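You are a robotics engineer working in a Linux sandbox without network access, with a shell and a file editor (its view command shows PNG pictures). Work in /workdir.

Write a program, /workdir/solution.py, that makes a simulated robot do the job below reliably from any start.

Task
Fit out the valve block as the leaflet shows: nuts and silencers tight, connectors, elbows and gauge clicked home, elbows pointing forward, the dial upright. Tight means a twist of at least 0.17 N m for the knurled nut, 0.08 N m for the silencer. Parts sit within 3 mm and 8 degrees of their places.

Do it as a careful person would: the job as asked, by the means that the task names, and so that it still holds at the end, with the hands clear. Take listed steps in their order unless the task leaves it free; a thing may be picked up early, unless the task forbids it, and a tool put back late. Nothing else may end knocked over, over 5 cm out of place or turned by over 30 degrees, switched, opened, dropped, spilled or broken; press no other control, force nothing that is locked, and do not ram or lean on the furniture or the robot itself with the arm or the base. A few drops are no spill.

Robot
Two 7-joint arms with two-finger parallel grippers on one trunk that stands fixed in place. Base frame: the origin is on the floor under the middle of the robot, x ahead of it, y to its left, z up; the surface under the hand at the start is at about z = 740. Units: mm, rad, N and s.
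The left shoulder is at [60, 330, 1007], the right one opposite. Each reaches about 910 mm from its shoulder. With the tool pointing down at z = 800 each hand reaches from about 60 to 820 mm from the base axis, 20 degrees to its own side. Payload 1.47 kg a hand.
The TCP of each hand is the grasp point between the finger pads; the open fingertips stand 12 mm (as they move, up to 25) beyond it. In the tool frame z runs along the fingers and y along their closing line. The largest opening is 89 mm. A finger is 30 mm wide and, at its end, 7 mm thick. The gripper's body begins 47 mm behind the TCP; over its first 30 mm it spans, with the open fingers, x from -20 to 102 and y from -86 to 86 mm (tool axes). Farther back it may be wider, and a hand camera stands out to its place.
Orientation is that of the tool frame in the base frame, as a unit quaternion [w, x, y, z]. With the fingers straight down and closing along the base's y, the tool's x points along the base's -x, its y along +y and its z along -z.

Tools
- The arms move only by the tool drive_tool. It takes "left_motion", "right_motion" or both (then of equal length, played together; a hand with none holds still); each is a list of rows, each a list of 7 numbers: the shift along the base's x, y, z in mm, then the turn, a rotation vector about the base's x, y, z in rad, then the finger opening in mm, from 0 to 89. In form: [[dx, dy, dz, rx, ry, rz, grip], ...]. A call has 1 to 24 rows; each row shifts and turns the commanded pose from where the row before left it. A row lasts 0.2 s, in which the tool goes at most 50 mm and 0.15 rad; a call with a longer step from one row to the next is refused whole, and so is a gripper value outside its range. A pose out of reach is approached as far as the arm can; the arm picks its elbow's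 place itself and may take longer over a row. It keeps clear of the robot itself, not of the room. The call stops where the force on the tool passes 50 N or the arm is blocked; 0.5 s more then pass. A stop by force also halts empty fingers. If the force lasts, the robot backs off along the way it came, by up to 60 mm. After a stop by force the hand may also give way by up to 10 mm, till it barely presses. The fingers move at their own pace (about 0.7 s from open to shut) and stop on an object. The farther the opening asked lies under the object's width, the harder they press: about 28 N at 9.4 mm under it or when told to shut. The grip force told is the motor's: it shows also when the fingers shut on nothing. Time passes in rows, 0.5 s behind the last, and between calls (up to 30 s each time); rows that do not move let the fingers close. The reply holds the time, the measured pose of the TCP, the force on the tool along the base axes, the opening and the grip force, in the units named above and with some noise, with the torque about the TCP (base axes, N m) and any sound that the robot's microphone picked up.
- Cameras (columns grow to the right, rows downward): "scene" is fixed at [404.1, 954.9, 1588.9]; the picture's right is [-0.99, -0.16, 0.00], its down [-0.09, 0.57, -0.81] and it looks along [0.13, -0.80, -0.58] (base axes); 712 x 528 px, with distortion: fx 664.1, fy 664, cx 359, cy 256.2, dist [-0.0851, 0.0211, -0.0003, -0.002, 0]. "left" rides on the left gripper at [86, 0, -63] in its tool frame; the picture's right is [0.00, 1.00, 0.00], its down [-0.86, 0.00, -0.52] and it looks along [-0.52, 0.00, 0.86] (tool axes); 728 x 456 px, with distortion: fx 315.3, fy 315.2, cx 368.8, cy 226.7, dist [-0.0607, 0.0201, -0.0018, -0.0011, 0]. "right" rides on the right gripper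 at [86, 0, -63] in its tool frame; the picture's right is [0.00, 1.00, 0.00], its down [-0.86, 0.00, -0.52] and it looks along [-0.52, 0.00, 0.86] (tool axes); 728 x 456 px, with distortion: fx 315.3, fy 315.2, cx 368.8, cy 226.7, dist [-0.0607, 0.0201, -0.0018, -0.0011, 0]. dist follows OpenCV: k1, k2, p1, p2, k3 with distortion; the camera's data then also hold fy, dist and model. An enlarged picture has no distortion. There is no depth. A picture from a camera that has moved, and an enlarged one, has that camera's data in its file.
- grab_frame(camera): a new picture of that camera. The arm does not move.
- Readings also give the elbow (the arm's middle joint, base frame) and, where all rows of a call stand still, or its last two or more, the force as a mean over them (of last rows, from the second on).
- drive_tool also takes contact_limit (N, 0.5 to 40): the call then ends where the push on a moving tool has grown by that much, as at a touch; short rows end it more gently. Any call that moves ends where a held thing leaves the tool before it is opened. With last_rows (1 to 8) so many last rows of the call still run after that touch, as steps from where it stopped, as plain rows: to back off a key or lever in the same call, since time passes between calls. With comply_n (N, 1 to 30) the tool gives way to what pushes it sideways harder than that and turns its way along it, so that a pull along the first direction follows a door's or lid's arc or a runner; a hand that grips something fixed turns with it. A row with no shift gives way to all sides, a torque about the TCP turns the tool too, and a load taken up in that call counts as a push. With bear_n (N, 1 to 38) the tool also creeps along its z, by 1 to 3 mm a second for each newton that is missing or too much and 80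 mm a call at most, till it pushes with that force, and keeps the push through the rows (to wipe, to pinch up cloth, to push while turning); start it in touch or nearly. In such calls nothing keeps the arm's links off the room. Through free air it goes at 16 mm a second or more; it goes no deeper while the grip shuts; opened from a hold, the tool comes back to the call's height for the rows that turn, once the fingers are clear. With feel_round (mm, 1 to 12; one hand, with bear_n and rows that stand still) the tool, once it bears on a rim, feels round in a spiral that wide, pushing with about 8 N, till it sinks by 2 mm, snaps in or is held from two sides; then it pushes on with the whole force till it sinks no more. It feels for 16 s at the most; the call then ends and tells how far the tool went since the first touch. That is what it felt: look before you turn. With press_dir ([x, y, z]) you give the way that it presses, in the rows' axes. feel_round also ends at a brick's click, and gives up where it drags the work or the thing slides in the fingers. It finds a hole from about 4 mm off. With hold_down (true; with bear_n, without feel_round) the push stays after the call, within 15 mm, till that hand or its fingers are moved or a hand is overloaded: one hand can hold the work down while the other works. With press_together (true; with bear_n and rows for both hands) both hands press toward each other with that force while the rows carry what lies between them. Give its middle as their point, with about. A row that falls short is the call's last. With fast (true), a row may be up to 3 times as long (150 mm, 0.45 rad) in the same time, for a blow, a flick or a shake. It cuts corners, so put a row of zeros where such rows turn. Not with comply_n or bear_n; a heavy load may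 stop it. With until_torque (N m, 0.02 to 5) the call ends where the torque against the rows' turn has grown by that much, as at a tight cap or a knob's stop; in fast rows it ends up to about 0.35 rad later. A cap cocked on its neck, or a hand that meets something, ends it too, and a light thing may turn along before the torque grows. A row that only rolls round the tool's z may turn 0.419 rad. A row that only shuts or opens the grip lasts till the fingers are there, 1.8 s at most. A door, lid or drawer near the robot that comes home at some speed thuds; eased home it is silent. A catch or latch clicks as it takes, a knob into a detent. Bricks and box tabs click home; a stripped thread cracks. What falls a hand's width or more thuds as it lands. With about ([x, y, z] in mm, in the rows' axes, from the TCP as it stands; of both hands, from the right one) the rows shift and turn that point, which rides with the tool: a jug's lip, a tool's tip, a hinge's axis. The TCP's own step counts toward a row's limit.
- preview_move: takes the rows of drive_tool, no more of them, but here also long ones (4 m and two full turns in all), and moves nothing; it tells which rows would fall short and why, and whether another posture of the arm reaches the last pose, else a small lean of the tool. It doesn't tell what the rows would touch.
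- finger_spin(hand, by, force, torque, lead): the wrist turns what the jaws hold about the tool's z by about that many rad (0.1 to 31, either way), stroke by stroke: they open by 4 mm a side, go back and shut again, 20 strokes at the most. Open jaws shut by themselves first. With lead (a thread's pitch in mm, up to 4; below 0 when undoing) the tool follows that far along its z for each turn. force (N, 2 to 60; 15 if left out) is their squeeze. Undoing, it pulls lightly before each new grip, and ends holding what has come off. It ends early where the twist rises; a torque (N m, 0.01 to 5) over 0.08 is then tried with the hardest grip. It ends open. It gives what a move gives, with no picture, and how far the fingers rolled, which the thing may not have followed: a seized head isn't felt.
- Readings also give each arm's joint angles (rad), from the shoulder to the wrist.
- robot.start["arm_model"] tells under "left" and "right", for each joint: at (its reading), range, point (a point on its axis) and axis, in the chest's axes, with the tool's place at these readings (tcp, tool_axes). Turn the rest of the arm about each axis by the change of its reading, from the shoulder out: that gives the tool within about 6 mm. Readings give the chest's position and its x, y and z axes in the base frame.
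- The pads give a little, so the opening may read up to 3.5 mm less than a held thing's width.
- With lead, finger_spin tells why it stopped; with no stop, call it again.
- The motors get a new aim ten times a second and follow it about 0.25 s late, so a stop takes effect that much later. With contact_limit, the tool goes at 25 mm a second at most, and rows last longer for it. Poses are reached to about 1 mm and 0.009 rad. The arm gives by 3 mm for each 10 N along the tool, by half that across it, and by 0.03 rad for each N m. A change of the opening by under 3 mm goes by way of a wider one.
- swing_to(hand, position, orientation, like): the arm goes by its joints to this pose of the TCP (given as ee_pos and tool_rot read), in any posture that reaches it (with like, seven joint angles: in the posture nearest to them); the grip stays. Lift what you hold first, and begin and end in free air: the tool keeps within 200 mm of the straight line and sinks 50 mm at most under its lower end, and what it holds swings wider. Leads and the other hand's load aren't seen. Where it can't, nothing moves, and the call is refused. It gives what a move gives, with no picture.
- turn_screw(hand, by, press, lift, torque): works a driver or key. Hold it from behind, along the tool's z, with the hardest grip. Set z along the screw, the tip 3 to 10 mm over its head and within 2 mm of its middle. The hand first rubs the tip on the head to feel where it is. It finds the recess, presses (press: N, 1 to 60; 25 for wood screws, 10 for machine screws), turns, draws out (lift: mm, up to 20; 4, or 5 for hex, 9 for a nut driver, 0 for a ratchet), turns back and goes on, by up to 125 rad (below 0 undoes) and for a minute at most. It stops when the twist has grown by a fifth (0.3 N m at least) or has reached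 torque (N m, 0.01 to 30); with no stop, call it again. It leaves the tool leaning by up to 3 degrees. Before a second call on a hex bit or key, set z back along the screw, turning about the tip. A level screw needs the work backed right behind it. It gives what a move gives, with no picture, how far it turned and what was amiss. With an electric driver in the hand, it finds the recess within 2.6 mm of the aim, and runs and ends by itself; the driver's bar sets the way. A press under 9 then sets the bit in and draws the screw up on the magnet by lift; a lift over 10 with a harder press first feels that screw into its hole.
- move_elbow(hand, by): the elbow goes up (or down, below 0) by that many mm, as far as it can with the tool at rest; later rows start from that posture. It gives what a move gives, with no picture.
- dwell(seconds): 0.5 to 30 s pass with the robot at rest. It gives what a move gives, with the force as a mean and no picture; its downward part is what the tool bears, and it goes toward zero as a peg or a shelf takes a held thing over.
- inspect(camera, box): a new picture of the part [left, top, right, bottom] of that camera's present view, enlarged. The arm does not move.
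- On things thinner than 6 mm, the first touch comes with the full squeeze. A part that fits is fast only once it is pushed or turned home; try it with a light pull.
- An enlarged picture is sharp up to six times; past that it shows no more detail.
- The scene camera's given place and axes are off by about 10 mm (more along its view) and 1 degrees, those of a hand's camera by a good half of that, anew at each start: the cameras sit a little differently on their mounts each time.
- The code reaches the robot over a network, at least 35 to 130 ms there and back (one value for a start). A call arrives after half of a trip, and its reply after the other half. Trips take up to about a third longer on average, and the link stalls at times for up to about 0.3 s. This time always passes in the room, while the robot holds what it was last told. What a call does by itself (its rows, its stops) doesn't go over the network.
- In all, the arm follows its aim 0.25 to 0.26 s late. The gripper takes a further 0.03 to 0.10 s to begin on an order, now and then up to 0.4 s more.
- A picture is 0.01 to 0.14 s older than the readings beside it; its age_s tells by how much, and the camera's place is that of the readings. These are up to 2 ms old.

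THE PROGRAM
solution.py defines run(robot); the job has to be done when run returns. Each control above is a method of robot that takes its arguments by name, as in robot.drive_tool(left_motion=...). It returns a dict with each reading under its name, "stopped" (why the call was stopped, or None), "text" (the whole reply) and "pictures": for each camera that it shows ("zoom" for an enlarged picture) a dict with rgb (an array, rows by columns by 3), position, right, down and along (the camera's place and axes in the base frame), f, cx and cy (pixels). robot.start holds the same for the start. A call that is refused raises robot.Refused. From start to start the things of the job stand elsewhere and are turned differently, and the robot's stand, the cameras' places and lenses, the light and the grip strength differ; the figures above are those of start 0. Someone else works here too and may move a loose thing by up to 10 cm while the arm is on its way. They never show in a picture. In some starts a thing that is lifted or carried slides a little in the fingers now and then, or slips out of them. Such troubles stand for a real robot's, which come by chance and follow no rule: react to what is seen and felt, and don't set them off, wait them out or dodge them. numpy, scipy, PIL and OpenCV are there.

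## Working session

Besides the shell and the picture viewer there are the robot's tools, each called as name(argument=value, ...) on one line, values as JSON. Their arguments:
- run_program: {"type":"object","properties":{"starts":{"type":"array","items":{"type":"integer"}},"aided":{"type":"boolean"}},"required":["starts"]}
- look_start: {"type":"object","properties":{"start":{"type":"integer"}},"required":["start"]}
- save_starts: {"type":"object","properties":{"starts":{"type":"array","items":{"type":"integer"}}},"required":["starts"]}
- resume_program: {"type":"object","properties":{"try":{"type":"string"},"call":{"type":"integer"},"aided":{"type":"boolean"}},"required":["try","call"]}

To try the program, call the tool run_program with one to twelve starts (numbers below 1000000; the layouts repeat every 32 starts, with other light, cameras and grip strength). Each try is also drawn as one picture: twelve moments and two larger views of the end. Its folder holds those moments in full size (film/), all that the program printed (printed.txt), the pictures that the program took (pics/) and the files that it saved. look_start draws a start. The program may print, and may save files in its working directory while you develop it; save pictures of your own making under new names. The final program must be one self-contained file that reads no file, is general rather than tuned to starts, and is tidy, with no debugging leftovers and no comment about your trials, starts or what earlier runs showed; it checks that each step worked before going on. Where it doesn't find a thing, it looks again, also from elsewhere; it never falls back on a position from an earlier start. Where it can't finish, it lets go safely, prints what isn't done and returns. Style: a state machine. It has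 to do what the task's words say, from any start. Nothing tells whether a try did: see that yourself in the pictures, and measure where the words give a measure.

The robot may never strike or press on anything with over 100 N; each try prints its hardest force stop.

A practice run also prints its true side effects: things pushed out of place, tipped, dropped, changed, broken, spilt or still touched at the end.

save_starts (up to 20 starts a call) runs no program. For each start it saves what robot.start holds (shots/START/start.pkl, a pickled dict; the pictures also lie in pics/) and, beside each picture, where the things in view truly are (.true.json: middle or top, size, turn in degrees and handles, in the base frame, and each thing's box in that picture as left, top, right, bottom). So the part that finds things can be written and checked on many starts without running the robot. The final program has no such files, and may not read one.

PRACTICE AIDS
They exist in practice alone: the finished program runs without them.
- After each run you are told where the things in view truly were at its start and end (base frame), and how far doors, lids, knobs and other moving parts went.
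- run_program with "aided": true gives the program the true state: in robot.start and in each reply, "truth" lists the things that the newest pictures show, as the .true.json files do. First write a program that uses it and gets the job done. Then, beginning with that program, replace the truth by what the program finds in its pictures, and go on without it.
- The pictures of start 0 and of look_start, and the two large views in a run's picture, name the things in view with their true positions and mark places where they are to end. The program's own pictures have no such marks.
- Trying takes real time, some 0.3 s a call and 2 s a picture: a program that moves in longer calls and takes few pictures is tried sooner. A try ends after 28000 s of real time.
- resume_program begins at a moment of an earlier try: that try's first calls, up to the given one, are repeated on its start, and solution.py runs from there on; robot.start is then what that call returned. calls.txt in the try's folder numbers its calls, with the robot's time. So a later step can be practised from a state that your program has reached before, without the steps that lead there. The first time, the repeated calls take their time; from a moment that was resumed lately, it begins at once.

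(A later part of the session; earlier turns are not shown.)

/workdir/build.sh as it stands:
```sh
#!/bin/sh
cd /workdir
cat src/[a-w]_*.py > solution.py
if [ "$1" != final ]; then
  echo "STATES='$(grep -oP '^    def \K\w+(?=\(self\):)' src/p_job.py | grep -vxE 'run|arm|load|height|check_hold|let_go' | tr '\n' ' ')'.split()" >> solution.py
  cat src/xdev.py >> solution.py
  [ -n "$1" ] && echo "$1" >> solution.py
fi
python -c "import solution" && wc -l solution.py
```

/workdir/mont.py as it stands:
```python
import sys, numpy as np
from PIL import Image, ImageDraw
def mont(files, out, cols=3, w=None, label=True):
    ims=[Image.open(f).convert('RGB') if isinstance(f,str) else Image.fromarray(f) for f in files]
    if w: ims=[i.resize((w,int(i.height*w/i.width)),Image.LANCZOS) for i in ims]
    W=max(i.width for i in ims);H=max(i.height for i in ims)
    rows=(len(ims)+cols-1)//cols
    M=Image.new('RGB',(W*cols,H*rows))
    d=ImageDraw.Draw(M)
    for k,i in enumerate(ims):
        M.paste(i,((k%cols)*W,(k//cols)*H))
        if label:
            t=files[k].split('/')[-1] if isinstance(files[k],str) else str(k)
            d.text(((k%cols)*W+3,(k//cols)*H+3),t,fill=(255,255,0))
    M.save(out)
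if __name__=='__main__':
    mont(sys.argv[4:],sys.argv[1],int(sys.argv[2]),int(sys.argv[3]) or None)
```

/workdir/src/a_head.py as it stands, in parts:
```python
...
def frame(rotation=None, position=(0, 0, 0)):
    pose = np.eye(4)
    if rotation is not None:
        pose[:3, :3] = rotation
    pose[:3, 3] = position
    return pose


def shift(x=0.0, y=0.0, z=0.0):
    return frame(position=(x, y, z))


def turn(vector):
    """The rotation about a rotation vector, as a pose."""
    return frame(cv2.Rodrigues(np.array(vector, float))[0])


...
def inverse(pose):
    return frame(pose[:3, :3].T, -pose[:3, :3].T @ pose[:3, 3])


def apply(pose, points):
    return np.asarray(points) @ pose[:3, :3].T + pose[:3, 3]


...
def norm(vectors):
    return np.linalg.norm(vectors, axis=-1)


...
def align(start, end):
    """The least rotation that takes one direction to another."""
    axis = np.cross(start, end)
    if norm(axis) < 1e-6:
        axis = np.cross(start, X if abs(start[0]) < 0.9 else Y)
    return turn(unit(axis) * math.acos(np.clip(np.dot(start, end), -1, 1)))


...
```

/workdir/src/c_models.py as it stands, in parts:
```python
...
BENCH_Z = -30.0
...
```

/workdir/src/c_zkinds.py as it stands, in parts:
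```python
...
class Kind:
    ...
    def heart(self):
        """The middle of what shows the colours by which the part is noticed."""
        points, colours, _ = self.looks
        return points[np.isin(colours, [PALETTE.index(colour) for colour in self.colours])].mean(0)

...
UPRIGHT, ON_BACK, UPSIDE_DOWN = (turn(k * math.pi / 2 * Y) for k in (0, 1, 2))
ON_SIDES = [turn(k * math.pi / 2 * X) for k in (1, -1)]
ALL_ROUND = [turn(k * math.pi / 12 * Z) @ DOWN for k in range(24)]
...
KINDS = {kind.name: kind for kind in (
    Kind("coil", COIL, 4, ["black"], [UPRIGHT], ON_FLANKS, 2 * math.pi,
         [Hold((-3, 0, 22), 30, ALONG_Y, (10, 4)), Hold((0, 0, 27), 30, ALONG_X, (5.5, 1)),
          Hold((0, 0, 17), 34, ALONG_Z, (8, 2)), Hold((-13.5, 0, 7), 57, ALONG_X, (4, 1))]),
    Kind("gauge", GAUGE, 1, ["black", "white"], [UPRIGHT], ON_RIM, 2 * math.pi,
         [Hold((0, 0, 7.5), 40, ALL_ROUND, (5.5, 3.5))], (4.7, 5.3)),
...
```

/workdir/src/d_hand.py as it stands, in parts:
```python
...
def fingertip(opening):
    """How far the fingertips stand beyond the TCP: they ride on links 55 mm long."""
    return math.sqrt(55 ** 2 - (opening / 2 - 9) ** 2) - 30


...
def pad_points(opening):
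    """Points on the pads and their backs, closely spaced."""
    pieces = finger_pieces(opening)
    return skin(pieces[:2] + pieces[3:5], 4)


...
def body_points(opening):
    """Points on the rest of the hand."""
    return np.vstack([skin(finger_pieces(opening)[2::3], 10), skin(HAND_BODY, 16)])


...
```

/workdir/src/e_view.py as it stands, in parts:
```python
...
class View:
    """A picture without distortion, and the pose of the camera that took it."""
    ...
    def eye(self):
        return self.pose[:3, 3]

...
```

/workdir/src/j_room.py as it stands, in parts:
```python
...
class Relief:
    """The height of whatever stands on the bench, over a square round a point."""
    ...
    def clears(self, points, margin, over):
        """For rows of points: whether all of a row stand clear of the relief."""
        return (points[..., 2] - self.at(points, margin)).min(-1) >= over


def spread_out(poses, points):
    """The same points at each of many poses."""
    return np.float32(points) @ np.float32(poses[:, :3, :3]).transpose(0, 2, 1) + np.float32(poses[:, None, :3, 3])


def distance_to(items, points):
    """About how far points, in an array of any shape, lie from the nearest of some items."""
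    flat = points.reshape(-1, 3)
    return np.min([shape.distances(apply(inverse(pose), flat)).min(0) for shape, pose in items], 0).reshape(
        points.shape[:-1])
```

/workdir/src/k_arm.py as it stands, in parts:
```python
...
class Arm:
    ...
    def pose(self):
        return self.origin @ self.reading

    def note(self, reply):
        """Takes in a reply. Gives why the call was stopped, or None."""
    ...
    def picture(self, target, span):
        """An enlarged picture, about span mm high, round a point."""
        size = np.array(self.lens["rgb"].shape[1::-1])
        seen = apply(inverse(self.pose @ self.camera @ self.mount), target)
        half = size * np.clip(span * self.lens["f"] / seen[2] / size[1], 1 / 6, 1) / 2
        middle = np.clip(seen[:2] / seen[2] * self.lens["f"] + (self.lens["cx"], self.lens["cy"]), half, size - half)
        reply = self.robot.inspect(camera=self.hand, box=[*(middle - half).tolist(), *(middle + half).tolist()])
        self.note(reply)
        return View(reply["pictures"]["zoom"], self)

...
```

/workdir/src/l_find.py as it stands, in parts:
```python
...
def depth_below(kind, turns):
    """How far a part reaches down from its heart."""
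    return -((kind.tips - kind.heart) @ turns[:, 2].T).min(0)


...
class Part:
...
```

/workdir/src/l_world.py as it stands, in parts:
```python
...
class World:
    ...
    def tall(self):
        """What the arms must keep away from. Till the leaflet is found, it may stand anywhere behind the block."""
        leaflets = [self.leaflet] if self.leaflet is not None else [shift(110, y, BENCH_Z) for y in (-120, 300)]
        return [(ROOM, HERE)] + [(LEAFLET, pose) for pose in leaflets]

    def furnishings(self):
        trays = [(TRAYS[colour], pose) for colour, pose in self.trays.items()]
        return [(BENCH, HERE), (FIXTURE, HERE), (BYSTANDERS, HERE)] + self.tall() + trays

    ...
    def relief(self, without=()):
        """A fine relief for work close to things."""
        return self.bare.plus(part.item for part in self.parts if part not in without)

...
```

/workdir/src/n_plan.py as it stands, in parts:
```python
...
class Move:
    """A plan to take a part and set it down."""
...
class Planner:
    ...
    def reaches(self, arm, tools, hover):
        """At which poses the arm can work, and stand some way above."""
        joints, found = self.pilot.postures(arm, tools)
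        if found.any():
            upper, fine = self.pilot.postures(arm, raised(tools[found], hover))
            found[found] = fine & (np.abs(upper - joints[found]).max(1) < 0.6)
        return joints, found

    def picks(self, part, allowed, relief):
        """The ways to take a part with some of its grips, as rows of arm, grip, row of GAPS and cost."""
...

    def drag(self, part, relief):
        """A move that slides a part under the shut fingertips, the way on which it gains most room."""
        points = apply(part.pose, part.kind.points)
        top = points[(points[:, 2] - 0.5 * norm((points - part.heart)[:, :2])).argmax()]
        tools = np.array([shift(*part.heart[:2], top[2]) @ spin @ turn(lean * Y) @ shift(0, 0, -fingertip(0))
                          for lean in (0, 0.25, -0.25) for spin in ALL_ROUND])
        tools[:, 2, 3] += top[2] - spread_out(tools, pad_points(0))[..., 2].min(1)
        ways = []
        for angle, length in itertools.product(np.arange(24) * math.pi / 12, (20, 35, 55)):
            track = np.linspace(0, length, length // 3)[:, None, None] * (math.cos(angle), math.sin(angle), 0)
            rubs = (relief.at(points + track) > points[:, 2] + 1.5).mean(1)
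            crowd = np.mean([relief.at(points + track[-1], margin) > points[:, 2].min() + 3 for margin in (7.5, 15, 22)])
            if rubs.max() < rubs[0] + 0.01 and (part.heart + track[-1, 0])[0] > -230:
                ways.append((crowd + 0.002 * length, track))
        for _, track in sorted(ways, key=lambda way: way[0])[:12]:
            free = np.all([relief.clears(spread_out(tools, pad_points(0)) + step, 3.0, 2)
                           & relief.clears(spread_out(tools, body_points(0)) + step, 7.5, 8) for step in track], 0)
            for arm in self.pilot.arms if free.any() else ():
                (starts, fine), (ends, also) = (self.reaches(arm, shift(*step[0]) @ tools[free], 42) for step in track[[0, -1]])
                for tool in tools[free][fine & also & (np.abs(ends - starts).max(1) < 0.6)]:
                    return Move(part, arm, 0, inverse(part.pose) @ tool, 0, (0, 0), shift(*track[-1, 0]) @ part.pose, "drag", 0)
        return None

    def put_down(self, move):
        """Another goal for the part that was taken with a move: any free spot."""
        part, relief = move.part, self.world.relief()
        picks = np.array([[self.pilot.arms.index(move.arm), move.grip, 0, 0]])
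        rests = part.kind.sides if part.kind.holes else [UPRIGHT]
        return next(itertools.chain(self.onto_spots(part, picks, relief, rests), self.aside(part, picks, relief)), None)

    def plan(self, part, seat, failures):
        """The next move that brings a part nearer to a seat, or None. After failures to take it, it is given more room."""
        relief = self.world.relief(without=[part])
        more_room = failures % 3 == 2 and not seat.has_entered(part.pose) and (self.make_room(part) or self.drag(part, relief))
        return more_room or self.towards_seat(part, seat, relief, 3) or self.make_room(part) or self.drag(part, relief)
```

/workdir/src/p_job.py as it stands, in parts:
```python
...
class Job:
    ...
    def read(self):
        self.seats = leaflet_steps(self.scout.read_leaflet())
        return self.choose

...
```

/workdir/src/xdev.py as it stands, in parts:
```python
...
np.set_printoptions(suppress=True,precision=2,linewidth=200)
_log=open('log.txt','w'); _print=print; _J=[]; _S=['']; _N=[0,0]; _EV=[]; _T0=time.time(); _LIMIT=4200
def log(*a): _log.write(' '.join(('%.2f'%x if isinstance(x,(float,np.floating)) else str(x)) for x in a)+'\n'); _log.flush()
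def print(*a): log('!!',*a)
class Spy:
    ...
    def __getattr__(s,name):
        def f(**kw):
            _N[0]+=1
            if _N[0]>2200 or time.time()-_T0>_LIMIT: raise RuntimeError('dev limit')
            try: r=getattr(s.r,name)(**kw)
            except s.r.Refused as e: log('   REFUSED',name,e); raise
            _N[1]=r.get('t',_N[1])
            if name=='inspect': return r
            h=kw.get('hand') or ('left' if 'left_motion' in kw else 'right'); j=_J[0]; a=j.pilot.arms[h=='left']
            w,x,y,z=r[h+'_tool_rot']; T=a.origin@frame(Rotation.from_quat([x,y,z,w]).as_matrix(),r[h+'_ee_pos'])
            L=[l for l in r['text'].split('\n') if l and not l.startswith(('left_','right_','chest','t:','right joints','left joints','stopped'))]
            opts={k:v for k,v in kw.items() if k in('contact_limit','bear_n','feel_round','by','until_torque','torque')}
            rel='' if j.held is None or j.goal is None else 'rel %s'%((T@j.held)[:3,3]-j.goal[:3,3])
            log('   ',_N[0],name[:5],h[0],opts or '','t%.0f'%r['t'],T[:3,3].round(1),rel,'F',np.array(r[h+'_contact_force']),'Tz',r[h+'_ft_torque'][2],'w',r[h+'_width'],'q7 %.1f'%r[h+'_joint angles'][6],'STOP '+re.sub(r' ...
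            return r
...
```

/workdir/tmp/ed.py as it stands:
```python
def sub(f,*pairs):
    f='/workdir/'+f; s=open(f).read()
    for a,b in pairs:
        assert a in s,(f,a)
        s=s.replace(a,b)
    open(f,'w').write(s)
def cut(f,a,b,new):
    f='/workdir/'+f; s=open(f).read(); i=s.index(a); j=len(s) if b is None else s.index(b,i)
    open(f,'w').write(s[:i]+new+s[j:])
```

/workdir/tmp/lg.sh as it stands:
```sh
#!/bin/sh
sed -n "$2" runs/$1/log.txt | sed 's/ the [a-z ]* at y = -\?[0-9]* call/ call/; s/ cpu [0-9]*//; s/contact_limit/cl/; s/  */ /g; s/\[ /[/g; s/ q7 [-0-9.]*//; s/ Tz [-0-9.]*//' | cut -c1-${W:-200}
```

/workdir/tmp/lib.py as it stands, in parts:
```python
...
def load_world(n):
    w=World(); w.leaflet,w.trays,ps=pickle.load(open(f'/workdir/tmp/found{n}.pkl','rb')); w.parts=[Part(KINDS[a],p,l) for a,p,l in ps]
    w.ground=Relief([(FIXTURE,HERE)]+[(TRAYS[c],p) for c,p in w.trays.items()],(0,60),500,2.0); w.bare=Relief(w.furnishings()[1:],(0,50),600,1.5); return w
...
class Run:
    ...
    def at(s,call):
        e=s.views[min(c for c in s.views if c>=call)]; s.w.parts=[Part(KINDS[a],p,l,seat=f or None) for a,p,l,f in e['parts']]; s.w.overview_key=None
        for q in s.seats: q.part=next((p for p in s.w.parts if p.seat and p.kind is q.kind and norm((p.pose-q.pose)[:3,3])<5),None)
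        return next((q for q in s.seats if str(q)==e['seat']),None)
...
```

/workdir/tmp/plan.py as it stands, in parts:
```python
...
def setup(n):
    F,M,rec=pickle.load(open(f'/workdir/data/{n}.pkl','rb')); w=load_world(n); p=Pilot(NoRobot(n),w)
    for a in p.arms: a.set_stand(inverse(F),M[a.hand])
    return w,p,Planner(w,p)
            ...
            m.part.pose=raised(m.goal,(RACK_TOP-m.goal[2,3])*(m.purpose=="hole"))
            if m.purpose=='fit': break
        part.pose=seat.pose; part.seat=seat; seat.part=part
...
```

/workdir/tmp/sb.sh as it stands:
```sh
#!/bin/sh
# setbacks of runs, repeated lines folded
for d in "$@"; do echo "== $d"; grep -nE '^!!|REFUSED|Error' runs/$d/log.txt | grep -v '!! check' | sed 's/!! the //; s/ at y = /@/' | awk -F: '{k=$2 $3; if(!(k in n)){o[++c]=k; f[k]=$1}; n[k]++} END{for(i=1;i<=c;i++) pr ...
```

```bash
cd /workdir; cat > tmp/t5.py <<'EOF'
exec(open('tmp/plan.py').read().split("if __name__")[0])
w,p,pl=setup(2); w.trays={}; w.parts=[]; w.bare=Relief(w.furnishings()[1:],(0,50),600,1.5); relief=w.relief()
for name,rest in (('red elbow',ON_SIDES[0]),('coil',UPRIGHT),('connector',UPRIGHT),('nut',UPRIGHT),('gauge',UPRIGHT)):
  k=KINDS[name]
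  for y in (-392,-382,-372,-360):
    line=''
    for yaw in range(0,180 if k.period and name!='gauge' else 1,15):
        R=turn(math.radians(yaw)*Z)@rest; pose=shift(-40,y,BENCH_Z+depth_below(k,R[None,:3,:3])[0])@R@shift(*-k.heart)
        line+='%4d'%len(pl.picks(Part(k,pose),True,relief))
    print(name,y,line)
EOF
python tmp/t5.py; python - <<'EOF'
import pickle,glob
exec(open('/workdir/tmp/lib.py').read())
for n in (0,2,3,4,5,6,7,8,9,10,11):
    w=load_world(n); q=sorted(w.parts,key=lambda p:p.heart[1])[:3]; print(n,[(p.kind.name,p.heart[:2].round().tolist()) for p in q])
EOF
```

```text
red elbow -392    3   1   0   0   1   1   2   1   0   0   2   3
red elbow -382    6   4   1   3   3   3   3   2   0   2   5   7
red elbow -372    9   9   7   4   3   3   3   3   4   7   7   7
red elbow -360    9   9  12   6   3   3   3   4  10   8   7   7
coil -392   18  10   5   2   8  14  18  14   3   4   7  10
coil -382   23  18  16  15  22  22  24  22  18  15  17  18
coil -372   25  25  37  27  25  25  25  28  41  23  25  23
coil -360   30  37  64  50  27  28  35  46  61  50  25  24
connector -392   11   7   0   1   4   7  11   7   0   1   4   7
connector -382   17  15   5   8  13  15  17  15   5   8  13  15
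connector -372   19  19  25  17  20  19  19  19  25  17  20  19
connector -360   22  27  47  33  19  19  22  27  47  33  19  19
nut -392   11
nut -382   33
nut -372   55
nut -360   70
gauge -392   61
gauge -382  155
gauge -372  226
gauge -360  333
0 [('nut', [-54.0, -368.0]), ('connector', [-185.0, -365.0]), ('nut', [84.0, -353.0])]
2 [('red elbow', [-61.0, -371.0]), ('silencer', [-59.0, -322.0]), ('connector', [15.0, -273.0])]
3 [('connector', [-236.0, -337.0]), ('nut', [-12.0, -297.0]), ('nut', [133.0, -297.0])]
4 [('connector', [26.0, -353.0]), ('connector', [-209.0, -350.0]), ('connector', [-142.0, -269.0])]
5 [('nut', [-47.0, -370.0]), ('connector', [-183.0, -358.0]), ('nut', [157.0, -349.0])]
6 [('nut', [31.0, -364.0]), ('nut', [-217.0, -273.0]), ('nut', [119.0, -263.0])]
7 [('nut', [-142.0, -374.0]), ('connector', [100.0, -371.0]), ('connector', [-8.0, -365.0])]
8 [('connector', [-130.0, -364.0]), ('nut', [2.0, -308.0]), ('connector', [-226.0, -290.0])]
9 [('connector', [-105.0, -361.0]), ('gauge', [-42.0, -342.0]), ('connector', [150.0, -308.0])]
10 [('connector', [-63.0, -352.0]), ('nut', [22.0, -351.0]), ('gauge', [214.0, -326.0])]
11 [('nut', [-122.0, -378.0]), ('red elbow', [-71.0, -355.0]), ('connector', [149.0, -257.0])]
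```

```bash
cd /workdir; cat > tmp/e1.py <<'EOF'
exec(open('/workdir/tmp/ed.py').read())
cut('src/n_plan.py','    def drag(','    def put_down(','''    def sliding_ways(self, part, relief):
        """The straight ways on which a part can slide, as rows of shifts; those that end in most room first."""
        points, ways = apply(part.pose, part.kind.points), []
        for angle, length in itertools.product(np.arange(24) * math.pi / 12, (20, 35, 55)):
            track = np.linspace(0, length, length // 3)[:, None, None] * (math.cos(angle), math.sin(angle), 0)
            rubs = (relief.at(points + track) > points[:, 2] + 1.5).mean(1)
            crowd = np.mean([relief.at(points + track[-1], margin) > points[:, 2].min() + 3 for margin in (7.5, 15, 22)])
            end = part.heart + track[-1]
            if rubs.max() < rubs[0] + 0.015 and end[0, 0] > -230:
                ways.append((crowd + 0.002 * length - 0.015 * min(distance_to(self.world.tall(), end)[0], 70), track))
        return [track for _, track in sorted(ways, key=lambda way: way[0])]

    def drag(self, part, relief):
        """A move that slides a part under the shut fingertips."""
        points = apply(part.pose, part.kind.points)
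        top = points[(points[:, 2] - 0.5 * norm((points - part.heart)[:, :2])).argmax(), 2]
        tools = np.array([shift(*part.heart) @ spin @ turn(lean * Y) @ shift(-12 * np.sign(lean), side, -fingertip(0))
                          for lean in (0, 0.25, -0.25, 0.5, -0.5) for side in (0, 4, -4) for spin in ALL_ROUND])
        tools[:, 2, 3] += top - spread_out(tools, pad_points(0))[..., 2].min(1)
        for track in self.sliding_ways(part, relief)[:12]:
            free = tools[np.all([relief.clears(spread_out(tools, pad_points(0)) + step, 3.0, 2)
                                 & relief.clears(spread_out(tools, body_points(0)) + step, 7.5, 8) for step in track], 0)]
            for arm in self.pilot.arms if len(free) else ():
                (starts, fine), (ends, also) = (self.reaches(arm, shift(*step[0]) @ free, 42) for step in track[[0, -1]])
                for tool in free[fine & also & (np.abs(ends - starts).max(1) < 0.6)]:
                    goal = shift(*track[-1, 0]) @ part.pose
                    return Move(part, arm, 0, inverse(part.pose) @ tool, 0, (0, 0), goal, "drag", 0)
        return None

''')
sub('tmp/plan.py',("            if m.purpose=='fit': break","            if m.purpose=='drag':\n                up=m.part.pose[2,:3]; ax=np.eye(3)[np.abs(up).argmax()]*np.sign(up[np.abs(up).argmax()]); h=m.part.heart; R=align(m.part.pose[:3,:3]@ax,Z)@frame(m.part.pose[:3,:3]); m.part.pose=shift(h[0],h[1],BENCH_Z+depth_below(part.kind,R[None,:3,:3])[0])@R@shift(*-part.kind.heart)\n            if m.purpose=='fit': break"))
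EOF
python tmp/e1.py && ./build.sh && (python tmp/plan.py 2 > tmp/o1 & python tmp/plan.py 10 5; wait; cat tmp/o1) | sed 's/ s:.* c:[^ ]* b/ b/'
```

```text
2441 solution.py
10 33 35s  b:Rd(w0)29/29[0][55.  0.]Lg(w34.7)[4]Lh45/45Rf r:Lg(w34.7)Lh45/45Rf b:Lh45/45Rf r:Rg(w34.7)Rh45/45Rf g:Rh15/15Lf
5 33 19s  b:Rg<other>Rd(w0)[0][-53.  14.]RgRh45/45Rf r:Lg(w34.7)Rh45/45Rf b:Rh45/45Rf r:LgRh45/45Rf g:Rh15/15Rf
2 27 25s  b:Lh45/45Lf r:Rg(w34.7)Lh45/45Rf b:Rh45/45Rf r:Rd(w0)29/29[0][55.  0.]Rg30/30Lh45/45Rf g:Rf
```

run_program(starts=[2,5,10,7,4,6])

```text
start 2: the program ran to its end; ended at 4 s after 3 calls; force stops 0; side effects: none; picture: runs/016_start2/film.png
truly, at the start (base frame, mm): solenoid coil middle [451.0, 294.0, 757.0], turned -52.0 degrees; solenoid coil middle [575.0, 15.0, 757.0], turned 61.0 degrees; solenoid coil middle [681.0, 168.0, 757.0], turned 9.0 degrees; solenoid coil middle [250.0, 138.0, 757.0], turned -65.0 degrees; knurled nut middle [595.0, -290.0, 746.0], turned -83.0 degrees; coil connector middle [571.0, -332.0, 754.0], turned 82.0 degrees; blue elbow middle [243.0, -100.0, 747.0], turned 54.0 degrees; knurled nut middle [397.0, -74.0, 746.0], turned -56.0 degrees; coil connector middle [485.0, -363.0, 758.0], turned -96.0 degrees; red elbow middle [560.0, -87.0, 747.0], turned -22.0 degrees; knurled nut middle [386.0, -142.0, 746.0], turned 108.0 degrees; coil connector middle [353.0, -339.0, 758.0], turned -23.0 degrees; blue elbow middle [386.0, 150.0, 751.0], turned -61.0 degrees; knurled nut middle [242.0, -190.0, 746.0], turned 125.0 degrees; coil connector middle [543.0, -151.0, 754.0], turned 85.0 degrees; red elbow middle [402.0, -456.0, 750.0], turned 76.0 degrees
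truly, at the end (base frame, mm): solenoid coil middle [451.0, 294.0, 757.0], turned -52.0 degrees; solenoid coil middle [575.0, 15.0, 757.0], turned 61.0 degrees; solenoid coil middle [681.0, 168.0, 757.0], turned 9.0 degrees; solenoid coil middle [250.0, 138.0, 757.0], turned -65.0 degrees; knurled nut middle [595.0, -290.0, 746.0], turned -83.0 degrees; coil connector middle [571.0, -332.0, 754.0], turned 82.0 degrees; blue elbow middle [243.0, -100.0, 747.0], turned 54.0 degrees; knurled nut middle [397.0, -74.0, 746.0], turned -56.0 degrees; coil connector middle [485.0, -363.0, 758.0], turned -96.0 degrees; red elbow middle [560.0, -87.0, 747.0], turned -22.0 degrees; knurled nut middle [386.0, -142.0, 746.0], turned 108.0 degrees; coil connector middle [353.0, -339.0, 758.0], turned -23.0 degrees; blue elbow middle [386.0, 150.0, 751.0], turned -61.0 degrees; knurled nut middle [242.0, -190.0, 746.0], turned 125.0 degrees; coil connector middle [543.0, -151.0, 754.0], turned 85.0 degrees; red elbow middle [402.0, -456.0, 750.0], turned 76.0 degrees
ameras @ inverse(wanted))) + 2 * off_axis(cameras, point)))
        ^^^^^^^^^^^^^^^^^^^^^^^^^^^^^^^^^^^^^^^^^^^^^^^^^^^^^^^^^^^^^^^^^^^^^^^^^^^^^
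  File "solution.py", line 1690, in look
    return arm.picture(target, span)
           ~~~~~~~~~~~^^^^^^^^^^^^^^
  File "solution.py", line 2426, in _picture
    v=_pic(s,t,span); v.call=_N[0]; j=_J[0]
  File "solution.py", line 1163, in picture
    self.note(reply)
    ~~~~~~~~~^^^^^^^
  File "solution.py", line 1090, in note
    w, x, y, z = reply[self.hand + "_tool_rot"]
                 ~~~~~^^^^^^^^^^^^^^^^^^^^^^^^^
KeyError: 'right_tool_rot'

t 4 cpu 1 calls 3 effort {} left []

start 5: the program ran to its end; ended at 9 s after 3 calls; force stops 0; side effects: none; picture: runs/016_start5/film.png
truly, at the start (base frame, mm): solenoid coil middle [577.0, 200.0, 761.0], turned -123.0 degrees; solenoid coil middle [471.0, 307.0, 757.0], turned -94.0 degrees; solenoid coil middle [383.0, -50.0, 757.0], turned 169.0 degrees; solenoid coil middle [378.0, 148.0, 757.0], turned -15.0 degrees; knurled nut middle [777.0, -438.0, 746.0], turned 119.0 degrees; coil connector middle [537.0, -186.0, 754.0], turned -19.0 degrees; blue elbow middle [589.0, -264.0, 747.0], turned -132.0 degrees; knurled nut middle [523.0, 7.0, 746.0], turned 167.0 degrees; coil connector middle [401.0, -336.0, 754.0], turned 39.0 degrees; red elbow middle [490.0, 217.0, 751.0], turned -108.0 degrees; knurled nut middle [677.0, -313.0, 750.0], turned -156.0 degrees; coil connector middle [438.0, -448.0, 754.0], turned -175.0 degrees; blue elbow middle [581.0, -318.0, 751.0], turned 123.0 degrees; knurled nut middle [574.0, -460.0, 746.0], turned -157.0 degrees; coil connector middle [398.0, -200.0, 754.0], turned 27.0 degrees; red elbow middle [714.0, 96.0, 747.0], turned -26.0 degrees
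truly, at the end (base frame, mm): solenoid coil middle [577.0, 200.0, 761.0], turned -123.0 degrees; solenoid coil middle [471.0, 307.0, 757.0], turned -94.0 degrees; solenoid coil middle [383.0, -50.0, 757.0], turned 169.0 degrees; solenoid coil middle [378.0, 148.0, 757.0], turned -15.0 degrees; knurled nut middle [777.0, -438.0, 746.0], turned 119.0 degrees; coil connector middle [537.0, -186.0, 754.0], turned -19.0 degrees; blue elbow middle [589.0, -264.0, 747.0], turned -132.0 degrees; knurled nut middle [523.0, 7.0, 746.0], turned 167.0 degrees; coil connector middle [401.0, -336.0, 754.0], turned 39.0 degrees; red elbow middle [490.0, 217.0, 751.0], turned -108.0 degrees; knurled nut middle [677.0, -313.0, 750.0], turned -156.0 degrees; blue elbow middle [581.0, -318.0, 751.0], turned 123.0 degrees; knurled nut middle [574.0, -460.0, 746.0], turned -157.0 degrees; coil connector middle [398.0, -200.0, 754.0], turned 27.0 degrees; red elbow middle [714.0, 96.0, 747.0], turned -26.0 degrees; silencer middle [548.0, 85.0, 761.0], turned 22.0 degrees
ameras @ inverse(wanted))) + 2 * off_axis(cameras, point)))
        ^^^^^^^^^^^^^^^^^^^^^^^^^^^^^^^^^^^^^^^^^^^^^^^^^^^^^^^^^^^^^^^^^^^^^^^^^^^^^
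  File "solution.py", line 1690, in look
    return arm.picture(target, span)
           ~~~~~~~~~~~^^^^^^^^^^^^^^
  File "solution.py", line 2426, in _picture
    v=_pic(s,t,span); v.call=_N[0]; j=_J[0]
  File "solution.py", line 1163, in picture
    self.note(reply)
    ~~~~~~~~~^^^^^^^
  File "solution.py", line 1090, in note
    w, x, y, z = reply[self.hand + "_tool_rot"]
                 ~~~~~^^^^^^^^^^^^^^^^^^^^^^^^^
KeyError: 'right_tool_rot'

t 9 cpu 2 calls 3 effort {} left []

start 10: the program ran to its end; ended at 4 s after 3 calls; force stops 0; side effects: none; picture: runs/016_start10/film.png
truly, at the start (base frame, mm): solenoid coil middle [424.0, 132.0, 757.0], turned -93.0 degrees; solenoid coil middle [731.0, 19.0, 757.0], turned 15.0 degrees; solenoid coil middle [778.0, 190.0, 757.0], turned -86.0 degrees; solenoid coil middle [563.0, 194.0, 761.0], turned 161.0 degrees; knurled nut middle [378.0, -191.0, 746.0], turned 59.0 degrees; coil connector middle [557.0, -442.0, 754.0], turned 53.0 degrees; blue elbow middle [644.0, 81.0, 748.0], turned -169.0 degrees; knurled nut middle [734.0, -143.0, 746.0], turned -73.0 degrees; coil connector middle [743.0, -292.0, 754.0], turned 104.0 degrees; red elbow middle [449.0, -399.0, 757.0], turned 163.0 degrees; knurled nut middle [404.0, -51.0, 746.0], turned 34.0 degrees; coil connector middle [696.0, -221.0, 754.0], turned 173.0 degrees; blue elbow middle [380.0, 59.0, 747.0], turned -179.0 degrees; knurled nut middle [642.0, -440.0, 746.0], turned 82.0 degrees; coil connector middle [736.0, -54.0, 754.0], turned 20.0 degrees; red elbow middle [529.0, -88.0, 747.0], turned -141.0 degrees
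truly, at the end (base frame, mm): solenoid coil middle [424.0, 132.0, 757.0], turned -93.0 degrees; solenoid coil middle [731.0, 19.0, 757.0], turned 15.0 degrees; solenoid coil middle [778.0, 190.0, 757.0], turned -86.0 degrees; solenoid coil middle [563.0, 194.0, 761.0], turned 161.0 degrees; knurled nut middle [378.0, -191.0, 746.0], turned 59.0 degrees; coil connector middle [557.0, -442.0, 754.0], turned 53.0 degrees; blue elbow middle [644.0, 81.0, 748.0], turned -169.0 degrees; knurled nut middle [734.0, -143.0, 746.0], turned -73.0 degrees; coil connector middle [743.0, -292.0, 754.0], turned 104.0 degrees; red elbow middle [449.0, -399.0, 757.0], turned 163.0 degrees; knurled nut middle [404.0, -51.0, 746.0], turned 34.0 degrees; coil connector middle [696.0, -221.0, 754.0], turned 173.0 degrees; blue elbow middle [380.0, 59.0, 747.0], turned -179.0 degrees; knurled nut middle [642.0, -440.0, 746.0], turned 82.0 degrees; coil connector middle [736.0, -54.0, 754.0], turned 20.0 degrees; red elbow middle [529.0, -88.0, 747.0], turned -141.0 degrees
ameras @ inverse(wanted))) + 2 * off_axis(cameras, point)))
        ^^^^^^^^^^^^^^^^^^^^^^^^^^^^^^^^^^^^^^^^^^^^^^^^^^^^^^^^^^^^^^^^^^^^^^^^^^^^^
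  File "solution.py", line 1690, in look
    return arm.picture(target, span)
           ~~~~~~~~~~~^^^^^^^^^^^^^^
  File "solution.py", line 2426, in _picture
    v=_pic(s,t,span); v.call=_N[0]; j=_J[0]
  File "solution.py", line 1163, in picture
    self.note(reply)
    ~~~~~~~~~^^^^^^^
  File "solution.py", line 1090, in note
    w, x, y, z = reply[self.hand + "_tool_rot"]
                 ~~~~~^^^^^^^^^^^^^^^^^^^^^^^^^
KeyError: 'right_tool_rot'

t 4 cpu 2 calls 3 effort {} left []

start 7: the program ran to its end; ended at 10 s after 3 calls; force stops 0; side effects: none; picture: runs/016_start7/film.png
truly, at the start (base frame, mm): solenoid coil middle [546.0, -150.0, 757.0], turned 152.0 degrees; solenoid coil middle [388.0, -3.0, 757.0], turned 45.0 degrees; solenoid coil middle [415.0, 68.0, 757.0], turned -109.0 degrees; solenoid coil middle [498.0, 186.0, 757.0], turned -100.0 degrees; knurled nut middle [763.0, -234.0, 746.0], turned -1.0 degrees; coil connector middle [396.0, -514.0, 754.0], turned 162.0 degrees; blue elbow middle [660.0, -21.0, 757.0], turned 51.0 degrees; knurled nut middle [720.0, -403.0, 746.0], turned 29.0 degrees; coil connector middle [719.0, -561.0, 754.0], turned 179.0 degrees; red elbow middle [731.0, -24.0, 747.0], turned -95.0 degrees; knurled nut middle [477.0, -563.0, 746.0], turned 43.0 degrees; coil connector middle [551.0, -281.0, 754.0], turned 94.0 degrees; blue elbow middle [534.0, -58.0, 747.0], turned 147.0 degrees; knurled nut middle [733.0, -186.0, 746.0], turned -10.0 degrees; coil connector middle [611.0, -555.0, 754.0], turned -71.0 degrees; red elbow middle [548.0, -530.0, 751.0], turned 110.0 degrees
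truly, at the end (base frame, mm): solenoid coil middle [546.0, -150.0, 757.0], turned 152.0 degrees; solenoid coil middle [388.0, -3.0, 757.0], turned 45.0 degrees; solenoid coil middle [415.0, 68.0, 757.0], turned -109.0 degrees; solenoid coil middle [498.0, 186.0, 757.0], turned -100.0 degrees; knurled nut middle [763.0, -234.0, 746.0], turned -1.0 degrees; coil connector middle [396.0, -514.0, 754.0], turned 162.0 degrees; blue elbow middle [660.0, -21.0, 757.0], turned 51.0 degrees; knurled nut middle [720.0, -403.0, 746.0], turned 29.0 degrees; coil connector middle [719.0, -561.0, 754.0], turned 179.0 degrees; red elbow middle [731.0, -24.0, 747.0], turned -95.0 degrees; knurled nut middle [477.0, -563.0, 746.0], turned 43.0 degrees; coil connector middle [551.0, -281.0, 754.0], turned 94.0 degrees; blue elbow middle [534.0, -58.0, 747.0], turned 147.0 degrees; knurled nut middle [733.0, -186.0, 746.0], turned -10.0 degrees; coil connector middle [611.0, -555.0, 754.0], turned -71.0 degrees; red elbow middle [548.0, -530.0, 751.0], turned 110.0 degrees
ameras @ inverse(wanted))) + 2 * off_axis(cameras, point)))
        ^^^^^^^^^^^^^^^^^^^^^^^^^^^^^^^^^^^^^^^^^^^^^^^^^^^^^^^^^^^^^^^^^^^^^^^^^^^^^
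  File "solution.py", line 1690, in look
    return arm.picture(target, span)
           ~~~~~~~~~~~^^^^^^^^^^^^^^
  File "solution.py", line 2426, in _picture
    v=_pic(s,t,span); v.call=_N[0]; j=_J[0]
  File "solution.py", line 1163, in picture
    self.note(reply)
    ~~~~~~~~~^^^^^^^
  File "solution.py", line 1090, in note
    w, x, y, z = reply[self.hand + "_tool_rot"]
                 ~~~~~^^^^^^^^^^^^^^^^^^^^^^^^^
KeyError: 'right_tool_rot'

t 9 cpu 1 calls 3 effort {} left []

start 4: the program ran to its end; ended at 10 s after 3 calls; force stops 0; side effects: none; picture: runs/016_start4/film.png
truly, at the start (base frame, mm): solenoid coil middle [450.0, 10.0, 757.0], turned -10.0 degrees; solenoid coil middle [600.0, -54.0, 757.0], turned 161.0 degrees; solenoid coil middle [675.0, 191.0, 757.0], turned -74.0 degrees; solenoid coil middle [600.0, 230.0, 757.0], turned 180.0 degrees; knurled nut middle [469.0, -424.0, 746.0], turned 167.0 degrees; coil connector middle [721.0, -352.0, 754.0], turned -165.0 degrees; blue elbow middle [555.0, 108.0, 751.0], turned -110.0 degrees; knurled nut middle [600.0, -294.0, 746.0], turned -99.0 degrees; coil connector middle [528.0, -459.0, 758.0], turned 112.0 degrees; red elbow middle [767.0, -98.0, 747.0], turned 42.0 degrees; knurled nut middle [577.0, -156.0, 746.0], turned 143.0 degrees; coil connector middle [696.0, -543.0, 754.0], turned -7.0 degrees; blue elbow middle [784.0, -206.0, 747.0], turned -58.0 degrees; knurled nut middle [424.0, -362.0, 746.0], turned 177.0 degrees; coil connector middle [461.0, -540.0, 754.0], turned -121.0 degrees; red elbow middle [575.0, -232.0, 747.0], turned 82.0 degrees
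truly, at the end (base frame, mm): solenoid coil middle [450.0, 10.0, 757.0], turned -10.0 degrees; solenoid coil middle [600.0, -54.0, 757.0], turned 161.0 degrees; solenoid coil middle [675.0, 191.0, 757.0], turned -74.0 degrees; solenoid coil middle [600.0, 230.0, 757.0], turned 180.0 degrees; knurled nut middle [469.0, -424.0, 746.0], turned 167.0 degrees; coil connector middle [721.0, -352.0, 754.0], turned -165.0 degrees; blue elbow middle [555.0, 108.0, 751.0], turned -110.0 degrees; knurled nut middle [600.0, -294.0, 746.0], turned -99.0 degrees; coil connector middle [528.0, -459.0, 758.0], turned 112.0 degrees; red elbow middle [767.0, -98.0, 747.0], turned 42.0 degrees; knurled nut middle [577.0, -156.0, 746.0], turned 143.0 degrees; coil connector middle [696.0, -543.0, 754.0], turned -7.0 degrees; blue elbow middle [784.0, -206.0, 747.0], turned -58.0 degrees; knurled nut middle [424.0, -362.0, 746.0], turned 177.0 degrees; coil connector middle [461.0, -540.0, 754.0], turned -121.0 degrees; red elbow middle [575.0, -232.0, 747.0], turned 82.0 degrees
ameras @ inverse(wanted))) + 2 * off_axis(cameras, point)))
        ^^^^^^^^^^^^^^^^^^^^^^^^^^^^^^^^^^^^^^^^^^^^^^^^^^^^^^^^^^^^^^^^^^^^^^^^^^^^^
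  File "solution.py", line 1690, in look
    return arm.picture(target, span)
           ~~~~~~~~~~~^^^^^^^^^^^^^^
  File "solution.py", line 2426, in _picture
    v=_pic(s,t,span); v.call=_N[0]; j=_J[0]
  File "solution.py", line 1163, in picture
    self.note(reply)
    ~~~~~~~~~^^^^^^^
  File "solution.py", line 1090, in note
    w, x, y, z = reply[self.hand + "_tool_rot"]
                 ~~~~~^^^^^^^^^^^^^^^^^^^^^^^^^
KeyError: 'right_tool_rot'

t 10 cpu 2 calls 3 effort {} left []

start 6: the program ran to its end; ended at 4 s after 3 calls; force stops 0; side effects: none; picture: runs/016_start6/film.png
truly, at the start (base frame, mm): solenoid coil middle [522.0, 258.0, 757.0], turned 28.0 degrees; solenoid coil middle [471.0, 168.0, 761.0], turned 86.0 degrees; solenoid coil middle [375.0, 225.0, 757.0], turned 154.0 degrees; solenoid coil middle [429.0, -122.0, 757.0], turned 35.0 degrees; knurled nut middle [598.0, -136.0, 746.0], turned -18.0 degrees; coil connector middle [600.0, -269.0, 754.0], turned 105.0 degrees; blue elbow middle [620.0, -35.0, 747.0], turned -12.0 degrees; knurled nut middle [303.0, -413.0, 746.0], turned 21.0 degrees; coil connector middle [321.0, -309.0, 754.0], turned 92.0 degrees; red elbow middle [302.0, -151.0, 747.0], turned -101.0 degrees; knurled nut middle [551.0, -503.0, 746.0], turned 80.0 degrees; coil connector middle [287.0, -350.0, 754.0], turned 102.0 degrees; blue elbow middle [550.0, 149.0, 751.0], turned 66.0 degrees; knurled nut middle [638.0, -403.0, 746.0], turned 88.0 degrees; coil connector middle [439.0, -298.0, 754.0], turned 16.0 degrees; red elbow middle [295.0, -249.0, 747.0], turned -28.0 degrees
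truly, at the end (base frame, mm): solenoid coil middle [522.0, 258.0, 757.0], turned 28.0 degrees; solenoid coil middle [471.0, 168.0, 761.0], turned 86.0 degrees; solenoid coil middle [375.0, 225.0, 757.0], turned 154.0 degrees; solenoid coil middle [429.0, -122.0, 757.0], turned 35.0 degrees; knurled nut middle [598.0, -136.0, 746.0], turned -18.0 degrees; coil connector middle [600.0, -269.0, 754.0], turned 105.0 degrees; blue elbow middle [620.0, -35.0, 747.0], turned -12.0 degrees; knurled nut middle [303.0, -413.0, 746.0], turned 21.0 degrees; coil connector middle [321.0, -309.0, 754.0], turned 92.0 degrees; red elbow middle [302.0, -151.0, 747.0], turned -101.0 degrees; knurled nut middle [551.0, -503.0, 746.0], turned 80.0 degrees; coil connector middle [287.0, -350.0, 754.0], turned 102.0 degrees; blue elbow middle [550.0, 149.0, 751.0], turned 66.0 degrees; knurled nut middle [638.0, -403.0, 746.0], turned 88.0 degrees; coil connector middle [439.0, -298.0, 754.0], turned 16.0 degrees; red elbow middle [295.0, -249.0, 747.0], turned -28.0 degrees
ameras @ inverse(wanted))) + 2 * off_axis(cameras, point)))
        ^^^^^^^^^^^^^^^^^^^^^^^^^^^^^^^^^^^^^^^^^^^^^^^^^^^^^^^^^^^^^^^^^^^^^^^^^^^^^
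  File "solution.py", line 1690, in look
    return arm.picture(target, span)
           ~~~~~~~~~~~^^^^^^^^^^^^^^
  File "solution.py", line 2426, in _picture
    v=_pic(s,t,span); v.call=_N[0]; j=_J[0]
  File "solution.py", line 1163, in picture
    self.note(reply)
    ~~~~~~~~~^^^^^^^
  File "solution.py", line 1090, in note
    w, x, y, z = reply[self.hand + "_tool_rot"]
                 ~~~~~^^^^^^^^^^^^^^^^^^^^^^^^^
KeyError: 'right_tool_rot'

t 4 cpu 2 calls 3 effort {} left []
```

```bash
cd /workdir; python - <<'EOF'
exec(open('/workdir/tmp/ed.py').read())
sub('src/k_arm.py',("        self.note(reply)\n        return View(","        return View("))
sub('src/xdev.py',("_N[0]>2200","_N[0]>_MAXC"),("_LIMIT=4200","_LIMIT=5400; _MAXC=2200"))
EOF
./build.sh "_MAXC=230"; cat tmp/mon.txt
```

```text
2443 solution.pycat: tmp/mon.txt: No such file or directory
```

run_program(starts=[5])

```text
start 5: the program ran to its end; ended at 586 s after 230 calls; force stops 0; side effects: none; picture: runs/017_start5/film.png
truly, at the start (base frame, mm): solenoid coil middle [577.0, 200.0, 761.0], turned -123.0 degrees; solenoid coil middle [471.0, 307.0, 757.0], turned -94.0 degrees; solenoid coil middle [383.0, -50.0, 757.0], turned 169.0 degrees; solenoid coil middle [378.0, 148.0, 757.0], turned -15.0 degrees; knurled nut middle [777.0, -438.0, 746.0], turned 119.0 degrees; coil connector middle [537.0, -186.0, 754.0], turned -19.0 degrees; blue elbow middle [589.0, -264.0, 747.0], turned -132.0 degrees; knurled nut middle [523.0, 7.0, 746.0], turned 167.0 degrees; coil connector middle [401.0, -336.0, 754.0], turned 39.0 degrees; red elbow middle [490.0, 217.0, 751.0], turned -108.0 degrees; knurled nut middle [677.0, -313.0, 750.0], turned -156.0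 degrees; coil connector middle [438.0, -448.0, 754.0], turned -175.0 degrees; blue elbow middle [581.0, -318.0, 751.0], turned 123.0 degrees; knurled nut middle [574.0, -460.0, 746.0], turned -157.0 degrees; coil connector middle [398.0, -200.0, 754.0], turned 27.0 degrees; red elbow middle [714.0, 96.0, 747.0], turned -26.0 degrees
truly, at the end (base frame, mm): solenoid coil middle [635.0, -63.0, 787.0], turned -90.0 degrees; solenoid coil middle [635.0, -9.0, 787.0], turned -90.0 degrees; solenoid coil middle [635.0, -171.0, 787.0], turned -90.0 degrees; solenoid coil middle [635.0, -117.0, 787.0], turned -91.0 degrees; knurled nut middle [777.0, -438.0, 746.0], turned 119.0 degrees; coil connector middle [537.0, -186.0, 754.0], turned -19.0 degrees; blue elbow middle [589.0, -264.0, 747.0], turned -132.0 degrees; knurled nut middle [523.0, 7.0, 746.0], turned 167.0 degrees; coil connector middle [401.0, -336.0, 754.0], turned 39.0 degrees; red elbow middle [490.0, 217.0, 751.0], turned -107.0 degrees; knurled nut middle [677.0, -313.0, 750.0], turned -156.0 degrees; coil connector middle [438.0, -448.0, 754.0], turned -175.0 degrees; blue elbow middle [581.0, -318.0, 751.0], turned 123.0 degrees; knurled nut middle [574.0, -460.0, 746.0], turned -157.0 degrees; coil connector middle [398.0, -200.0, 754.0], turned 27.0 degrees; red elbow middle [714.0, 96.0, 747.0], turned -26.0 degrees
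ution.py", line 1112, in rest
    return self.rows(np.zeros((count, 6)), **options)
           ~~~~~~~~~^^^^^^^^^^^^^^^^^^^^^^^^^^^^^^^^^
  File "solution.py", line 1102, in rows
    stopped = self.note(self.robot.drive_tool(**{self.hand + "_motion": motion.tolist()}, **options))
                        ~~~~~~~~~~~~~~~~~~~~~^^^^^^^^^^^^^^^^^^^^^^^^^^^^^^^^^^^^^^^^^^^^^^^^^^^^^^^
  File "solution.py", line 2395, in f
    if _N[0]>_MAXC or time.time()-_T0>_LIMIT: raise RuntimeError('dev limit')
                                              ^^^^^^^^^^^^^^^^^^^^^^^^^^^^^^^
RuntimeError: dev limit

t 586 cpu 24 calls 231 effort {} left ['coil at y = -81', 'nut at y = 81', 'nut at y = 27', 'nut at y = -27', 'nut at y = -81', 'connector at y = 81', 'connector at y = 27', 'connector at y = -27', 'connector at y = -81', 'blue elbow at y = 81', 'red elbow at y = 27', 'blue elbow at y = -27', 'red elbow at y = -81', 'gauge at y = 130']
```

```bash
cd /workdir; tmp/sb.sh 017_start5; grep -n '^# ' runs/017_start5/log.txt | sed -n '1,14p' | cut -c1-80; L=$(grep -n '^# examine' runs/017_start5/log.txt | sed -n 1p | cut -d: -f1); W=150 tmp/lg.sh 017_start5 "$L,$((L+62))p"; ./build.sh;  nohup setsid /workdir/tmp/mon.sh 100 >/dev/null 2>&1 &
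```

```text
== 017_start5
369     if _N[0]>_MAXC or time.time()-_T0>_LIMIT raise RuntimeError('dev limit') 
371 RuntimeError dev limit 
1:# survey None call 0 cpu 1
44:# read None call 42 cpu 16
50:# choose None call 45 cpu 16
51:# examine the silencer at y = 130 call 45 cpu 16
59:# approach the silencer at y = 130 call 50 cpu 17
67:# grasp the silencer at y = 130 call 56 cpu 17
70:# carry the silencer at y = 130 call 58 cpu 17
74:# aim the silencer at y = 130 call 61 cpu 17
80:# lower the silencer at y = 130 call 62 cpu 18
83:# screw the silencer at y = 130 call 64 cpu 18
85:# tighten the silencer at y = 130 call 65 cpu 18
93:# check the silencer at y = 130 call 72 cpu 18
99:# choose the silencer at y = 130 call 76 cpu 18
100:# examine the silencer at y = -130 call 76 cpu 18
# examine call 45
 46 swing r t77 [-351.3 -268.9 312.4] F [-0.6 0.3 -1.1] w 88.80 
 47 swing l t80 [-78.9 172.5 83.3] F [0.1 0. 0.3] w 88.90 
 pic 48 l eye [-158. 150. 138.] at [-72. 175. -8.]
 49 swing l t82 [-69.6 167.8 83.5] F [0.7 -0.1 -0.4] w 88.90 
 pic 50 l eye [-47. 88. 137.] at [-72. 175. -8.]
 fit silencer 2 0.95 0.57 [0.44 -0.11 0.26] [-0. 0. 0.94]
 part [-71.67 174.74 -7.49] tilt 0 True 0.97 0.95 move left fit 18 (6.0, 6.0) lean [0. 0.] tool [0. 0. 39.] goal [28. 130. 0.]
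# approach call 50
 51 drive l t84 [-69.6 167.9 83.4] F [-0.3 0.4 -0.4] w 29.40 
 52 swing l t85 [-71. 174.8 72.3] F [0.3 0.1 0.5] w 29.40 
 53 swing l t86 [-71.9 174.6 44.7] F [0. -0.2 -0.1] w 29.40 
 pic 54 l eye [-48. 96. 99.] at [-72. 175. -7.]
 fit silencer 1 0.94 0.58 [-0.06 0.21 0.04] [0. 0.01 0.3 ]
 55 swing l t87 [-72.1 174.6 44.8] F [0.3 -0.6 0.1] w 29.40 
 56 swing l t88 [-72. 174.7 44.7] F [-0.5 -0.5 0.8] w 29.40 
# grasp call 56
 57 drive l {'cl': 5} t90 [-71.7 175. 15.9] F [0.7 0. 0.6] w 29.40 
 58 drive l t91 [-71.4 174.8 16.2] F [-0.2 0.9 0.9] w 18.20 
# carry call 58
 59 drive l {'cl': 15} t92 [-71.7 174.9 22.4] rel [-99.95 45.14 -16.6 ] F [0.3 0.7 -1.5] w 18.20 
 60 drive l t95 [28.7 130. 60.6] rel [0.41 0.14 21.62] F [0.6 0.9 -1.1] w 18.20 
 61 swing l t96 [27.7 129.7 61.1] rel [-0.57 -0.08 22.12] F [0.5 0.5 -0.5] w 18.20 
# aim call 61
 pic 62 l eye [95. 81. 115.] at [28. 130. 18.]
 fit silencer hand 0.72 0.36 [0.42 -0.46 0.08] [0. -0.19 -0.01]
 fit silencer hand 0.73 0.36 [0.71 -0.44 -0.19] [0.01 -1.13 -0.01]
 fit silencer hand 0.87 0.35 [-0.7 -0.08 0.63] [-0.02 1.91 0.04]
 fit fixture 1 0.99 0.23 [0.14 -0.51 0.01] [0.02 -0. -0. ]
# lower call 62
 63 swing l t98 [30.6 127.3 50.7] rel [-0.15 0.34 10.2 ] F [0.1 0.5 -1.4] w 18.20 
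 64 drive l {'cl': 4} t100 [30.7 127.4 44. ] rel [0. 0.33 3.49] F [-0.4 0.2 0.7] w 18.20 STOP row 6: 
# screw call 64
 65 drive l {'bear_n': 5} t104 [25.1 128.9 43.8] rel [0.59 -1.13 3.31] F [-2.1 1.1 5.2] w 18.20 
# tighten call 65
 66 drive l t105 [25.1 129. 43.8] F [-0.3 0.4 0.6] w 30.40 
 67 swing l t106 [28.1 129.6 41.3] F [0.8 0.7 0.4] w 30.40 
 68 finge l {'by': 12, 'torque': 0.13} t153 [28.1 128.8 39.6] F [0.6 -0.5 0.3] w 26.60 | fingers rolled: 12.008 / strokes: 5
 69 swing l t154 [28.3 129.3 42.1] F [0.8 -0.1 0.3] w 26.60 
 70 finge l {'by': 12, 'torque': 0.13} t201 [28.2 128.9 40.1] F [0. 0.1 -0.3] w 27.70 | fingers rolled: 12.008 / strokes: 5
 71 swing l t203 [28.5 129.7 41.6] F [0.5 -0.1 0.1] w 27.70 
 72 finge l {'by': 12, 'torque': 0.13} t224 [28.8 129. 41.3] F [-0.3 0. -0.5] w 27.70 STOP the twist at the wrist rose to the torque asked for | finge
# check call 72
 73 drive l {'cl': 15} t226 [28.5 129.3 68.1] F [-0.4 1.1 0.4] w 27.70 
 74 swing l t227 [28.4 128.3 72.8] F [-0.2 -1. -0.8] w 27.70 
 75 drive l t228 [28.9 128.8 73.1] F [0.4 0.7 -0.2] w 88.60 
 pic 76 l eye [112. 127. 128.] at [28. 129. 15.]
 fit silencer 1 0.97 0.45 [0.04 0.02 -0.29] [-0.01 -0. 3.2 ]
# choose call 76
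# examine call 76
 77 swing l t233 [-349.1 490.8 311.6] F [0.5 0.2 0. ] w 88.60 
 78 swing r t236 [23.6 164.7 84.2] F [-0.1 1. 0.7] w 88.80 
 pic 79 r eye [-55. 136. 142.] at [30. 167. -8.]
 80 swing r t238 [36.7 150.2 82.2] F [-0.5 -0.6 0.2] w 88.80 
 pic 81 r eye [15. 212. 160.] at [30. 167. -8.]
 fit silencer 2 0.93 0.59 [1. 0.42 -0.55] [-0.02 0.01 1.73]
 part [31.23 166.97 -8.18] tilt 0 True 0.95 0.93 move left hole 18 (6.0, 6.0) lean [0. 0.] tool [5. -8.66 39. ] goal [-150. 135. -10.]
# approach call 81
 82 drive l t240 [-348.8 491.1 311.9] F [0.8 0. 0.3] w 29.70 
 83 swing r t243 [-350.9 -268.4 312.8] F [0. -0.4 0.4] w 88.80 
 84 swing l t247 [32.2 177.3 71.3] F [0.4 -0.1 -0.1] w 29.70 
 85 swing l t248 [32.8 177.5 44.1] F [-0.2 0.4 0.2] w 29.70 
 pic 86 l eye [15. 97. 98.] at [31. 167. -8.]
2442 solution.py
```

```bash
cd /workdir; cat tmp/mon.txt; ps -eo pid,rss,cmd | grep -v 'ps -eo' | tail -8 | cut -c1-120; tail -1 solution.py | cut -c1-50
```

```text
 2980     0 [kworker/1:2H]
 3018     0 [kworker/0:0-events_power_efficient]
 3019     0 [kworker/0:1]
 3059     0 [kworker/1:1-mm_percpu_wq]
 3184  3336 bash /dev/fd/3
 3185  2784 bash /dev/fd/3
 3190  3332 tail -8
 3191  3380 cut -c1-120
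    _print('t %.0f cpu %.0f calls %d'%(_N[1],time.
cat: tmp/mon.txt: No such file or directory
```

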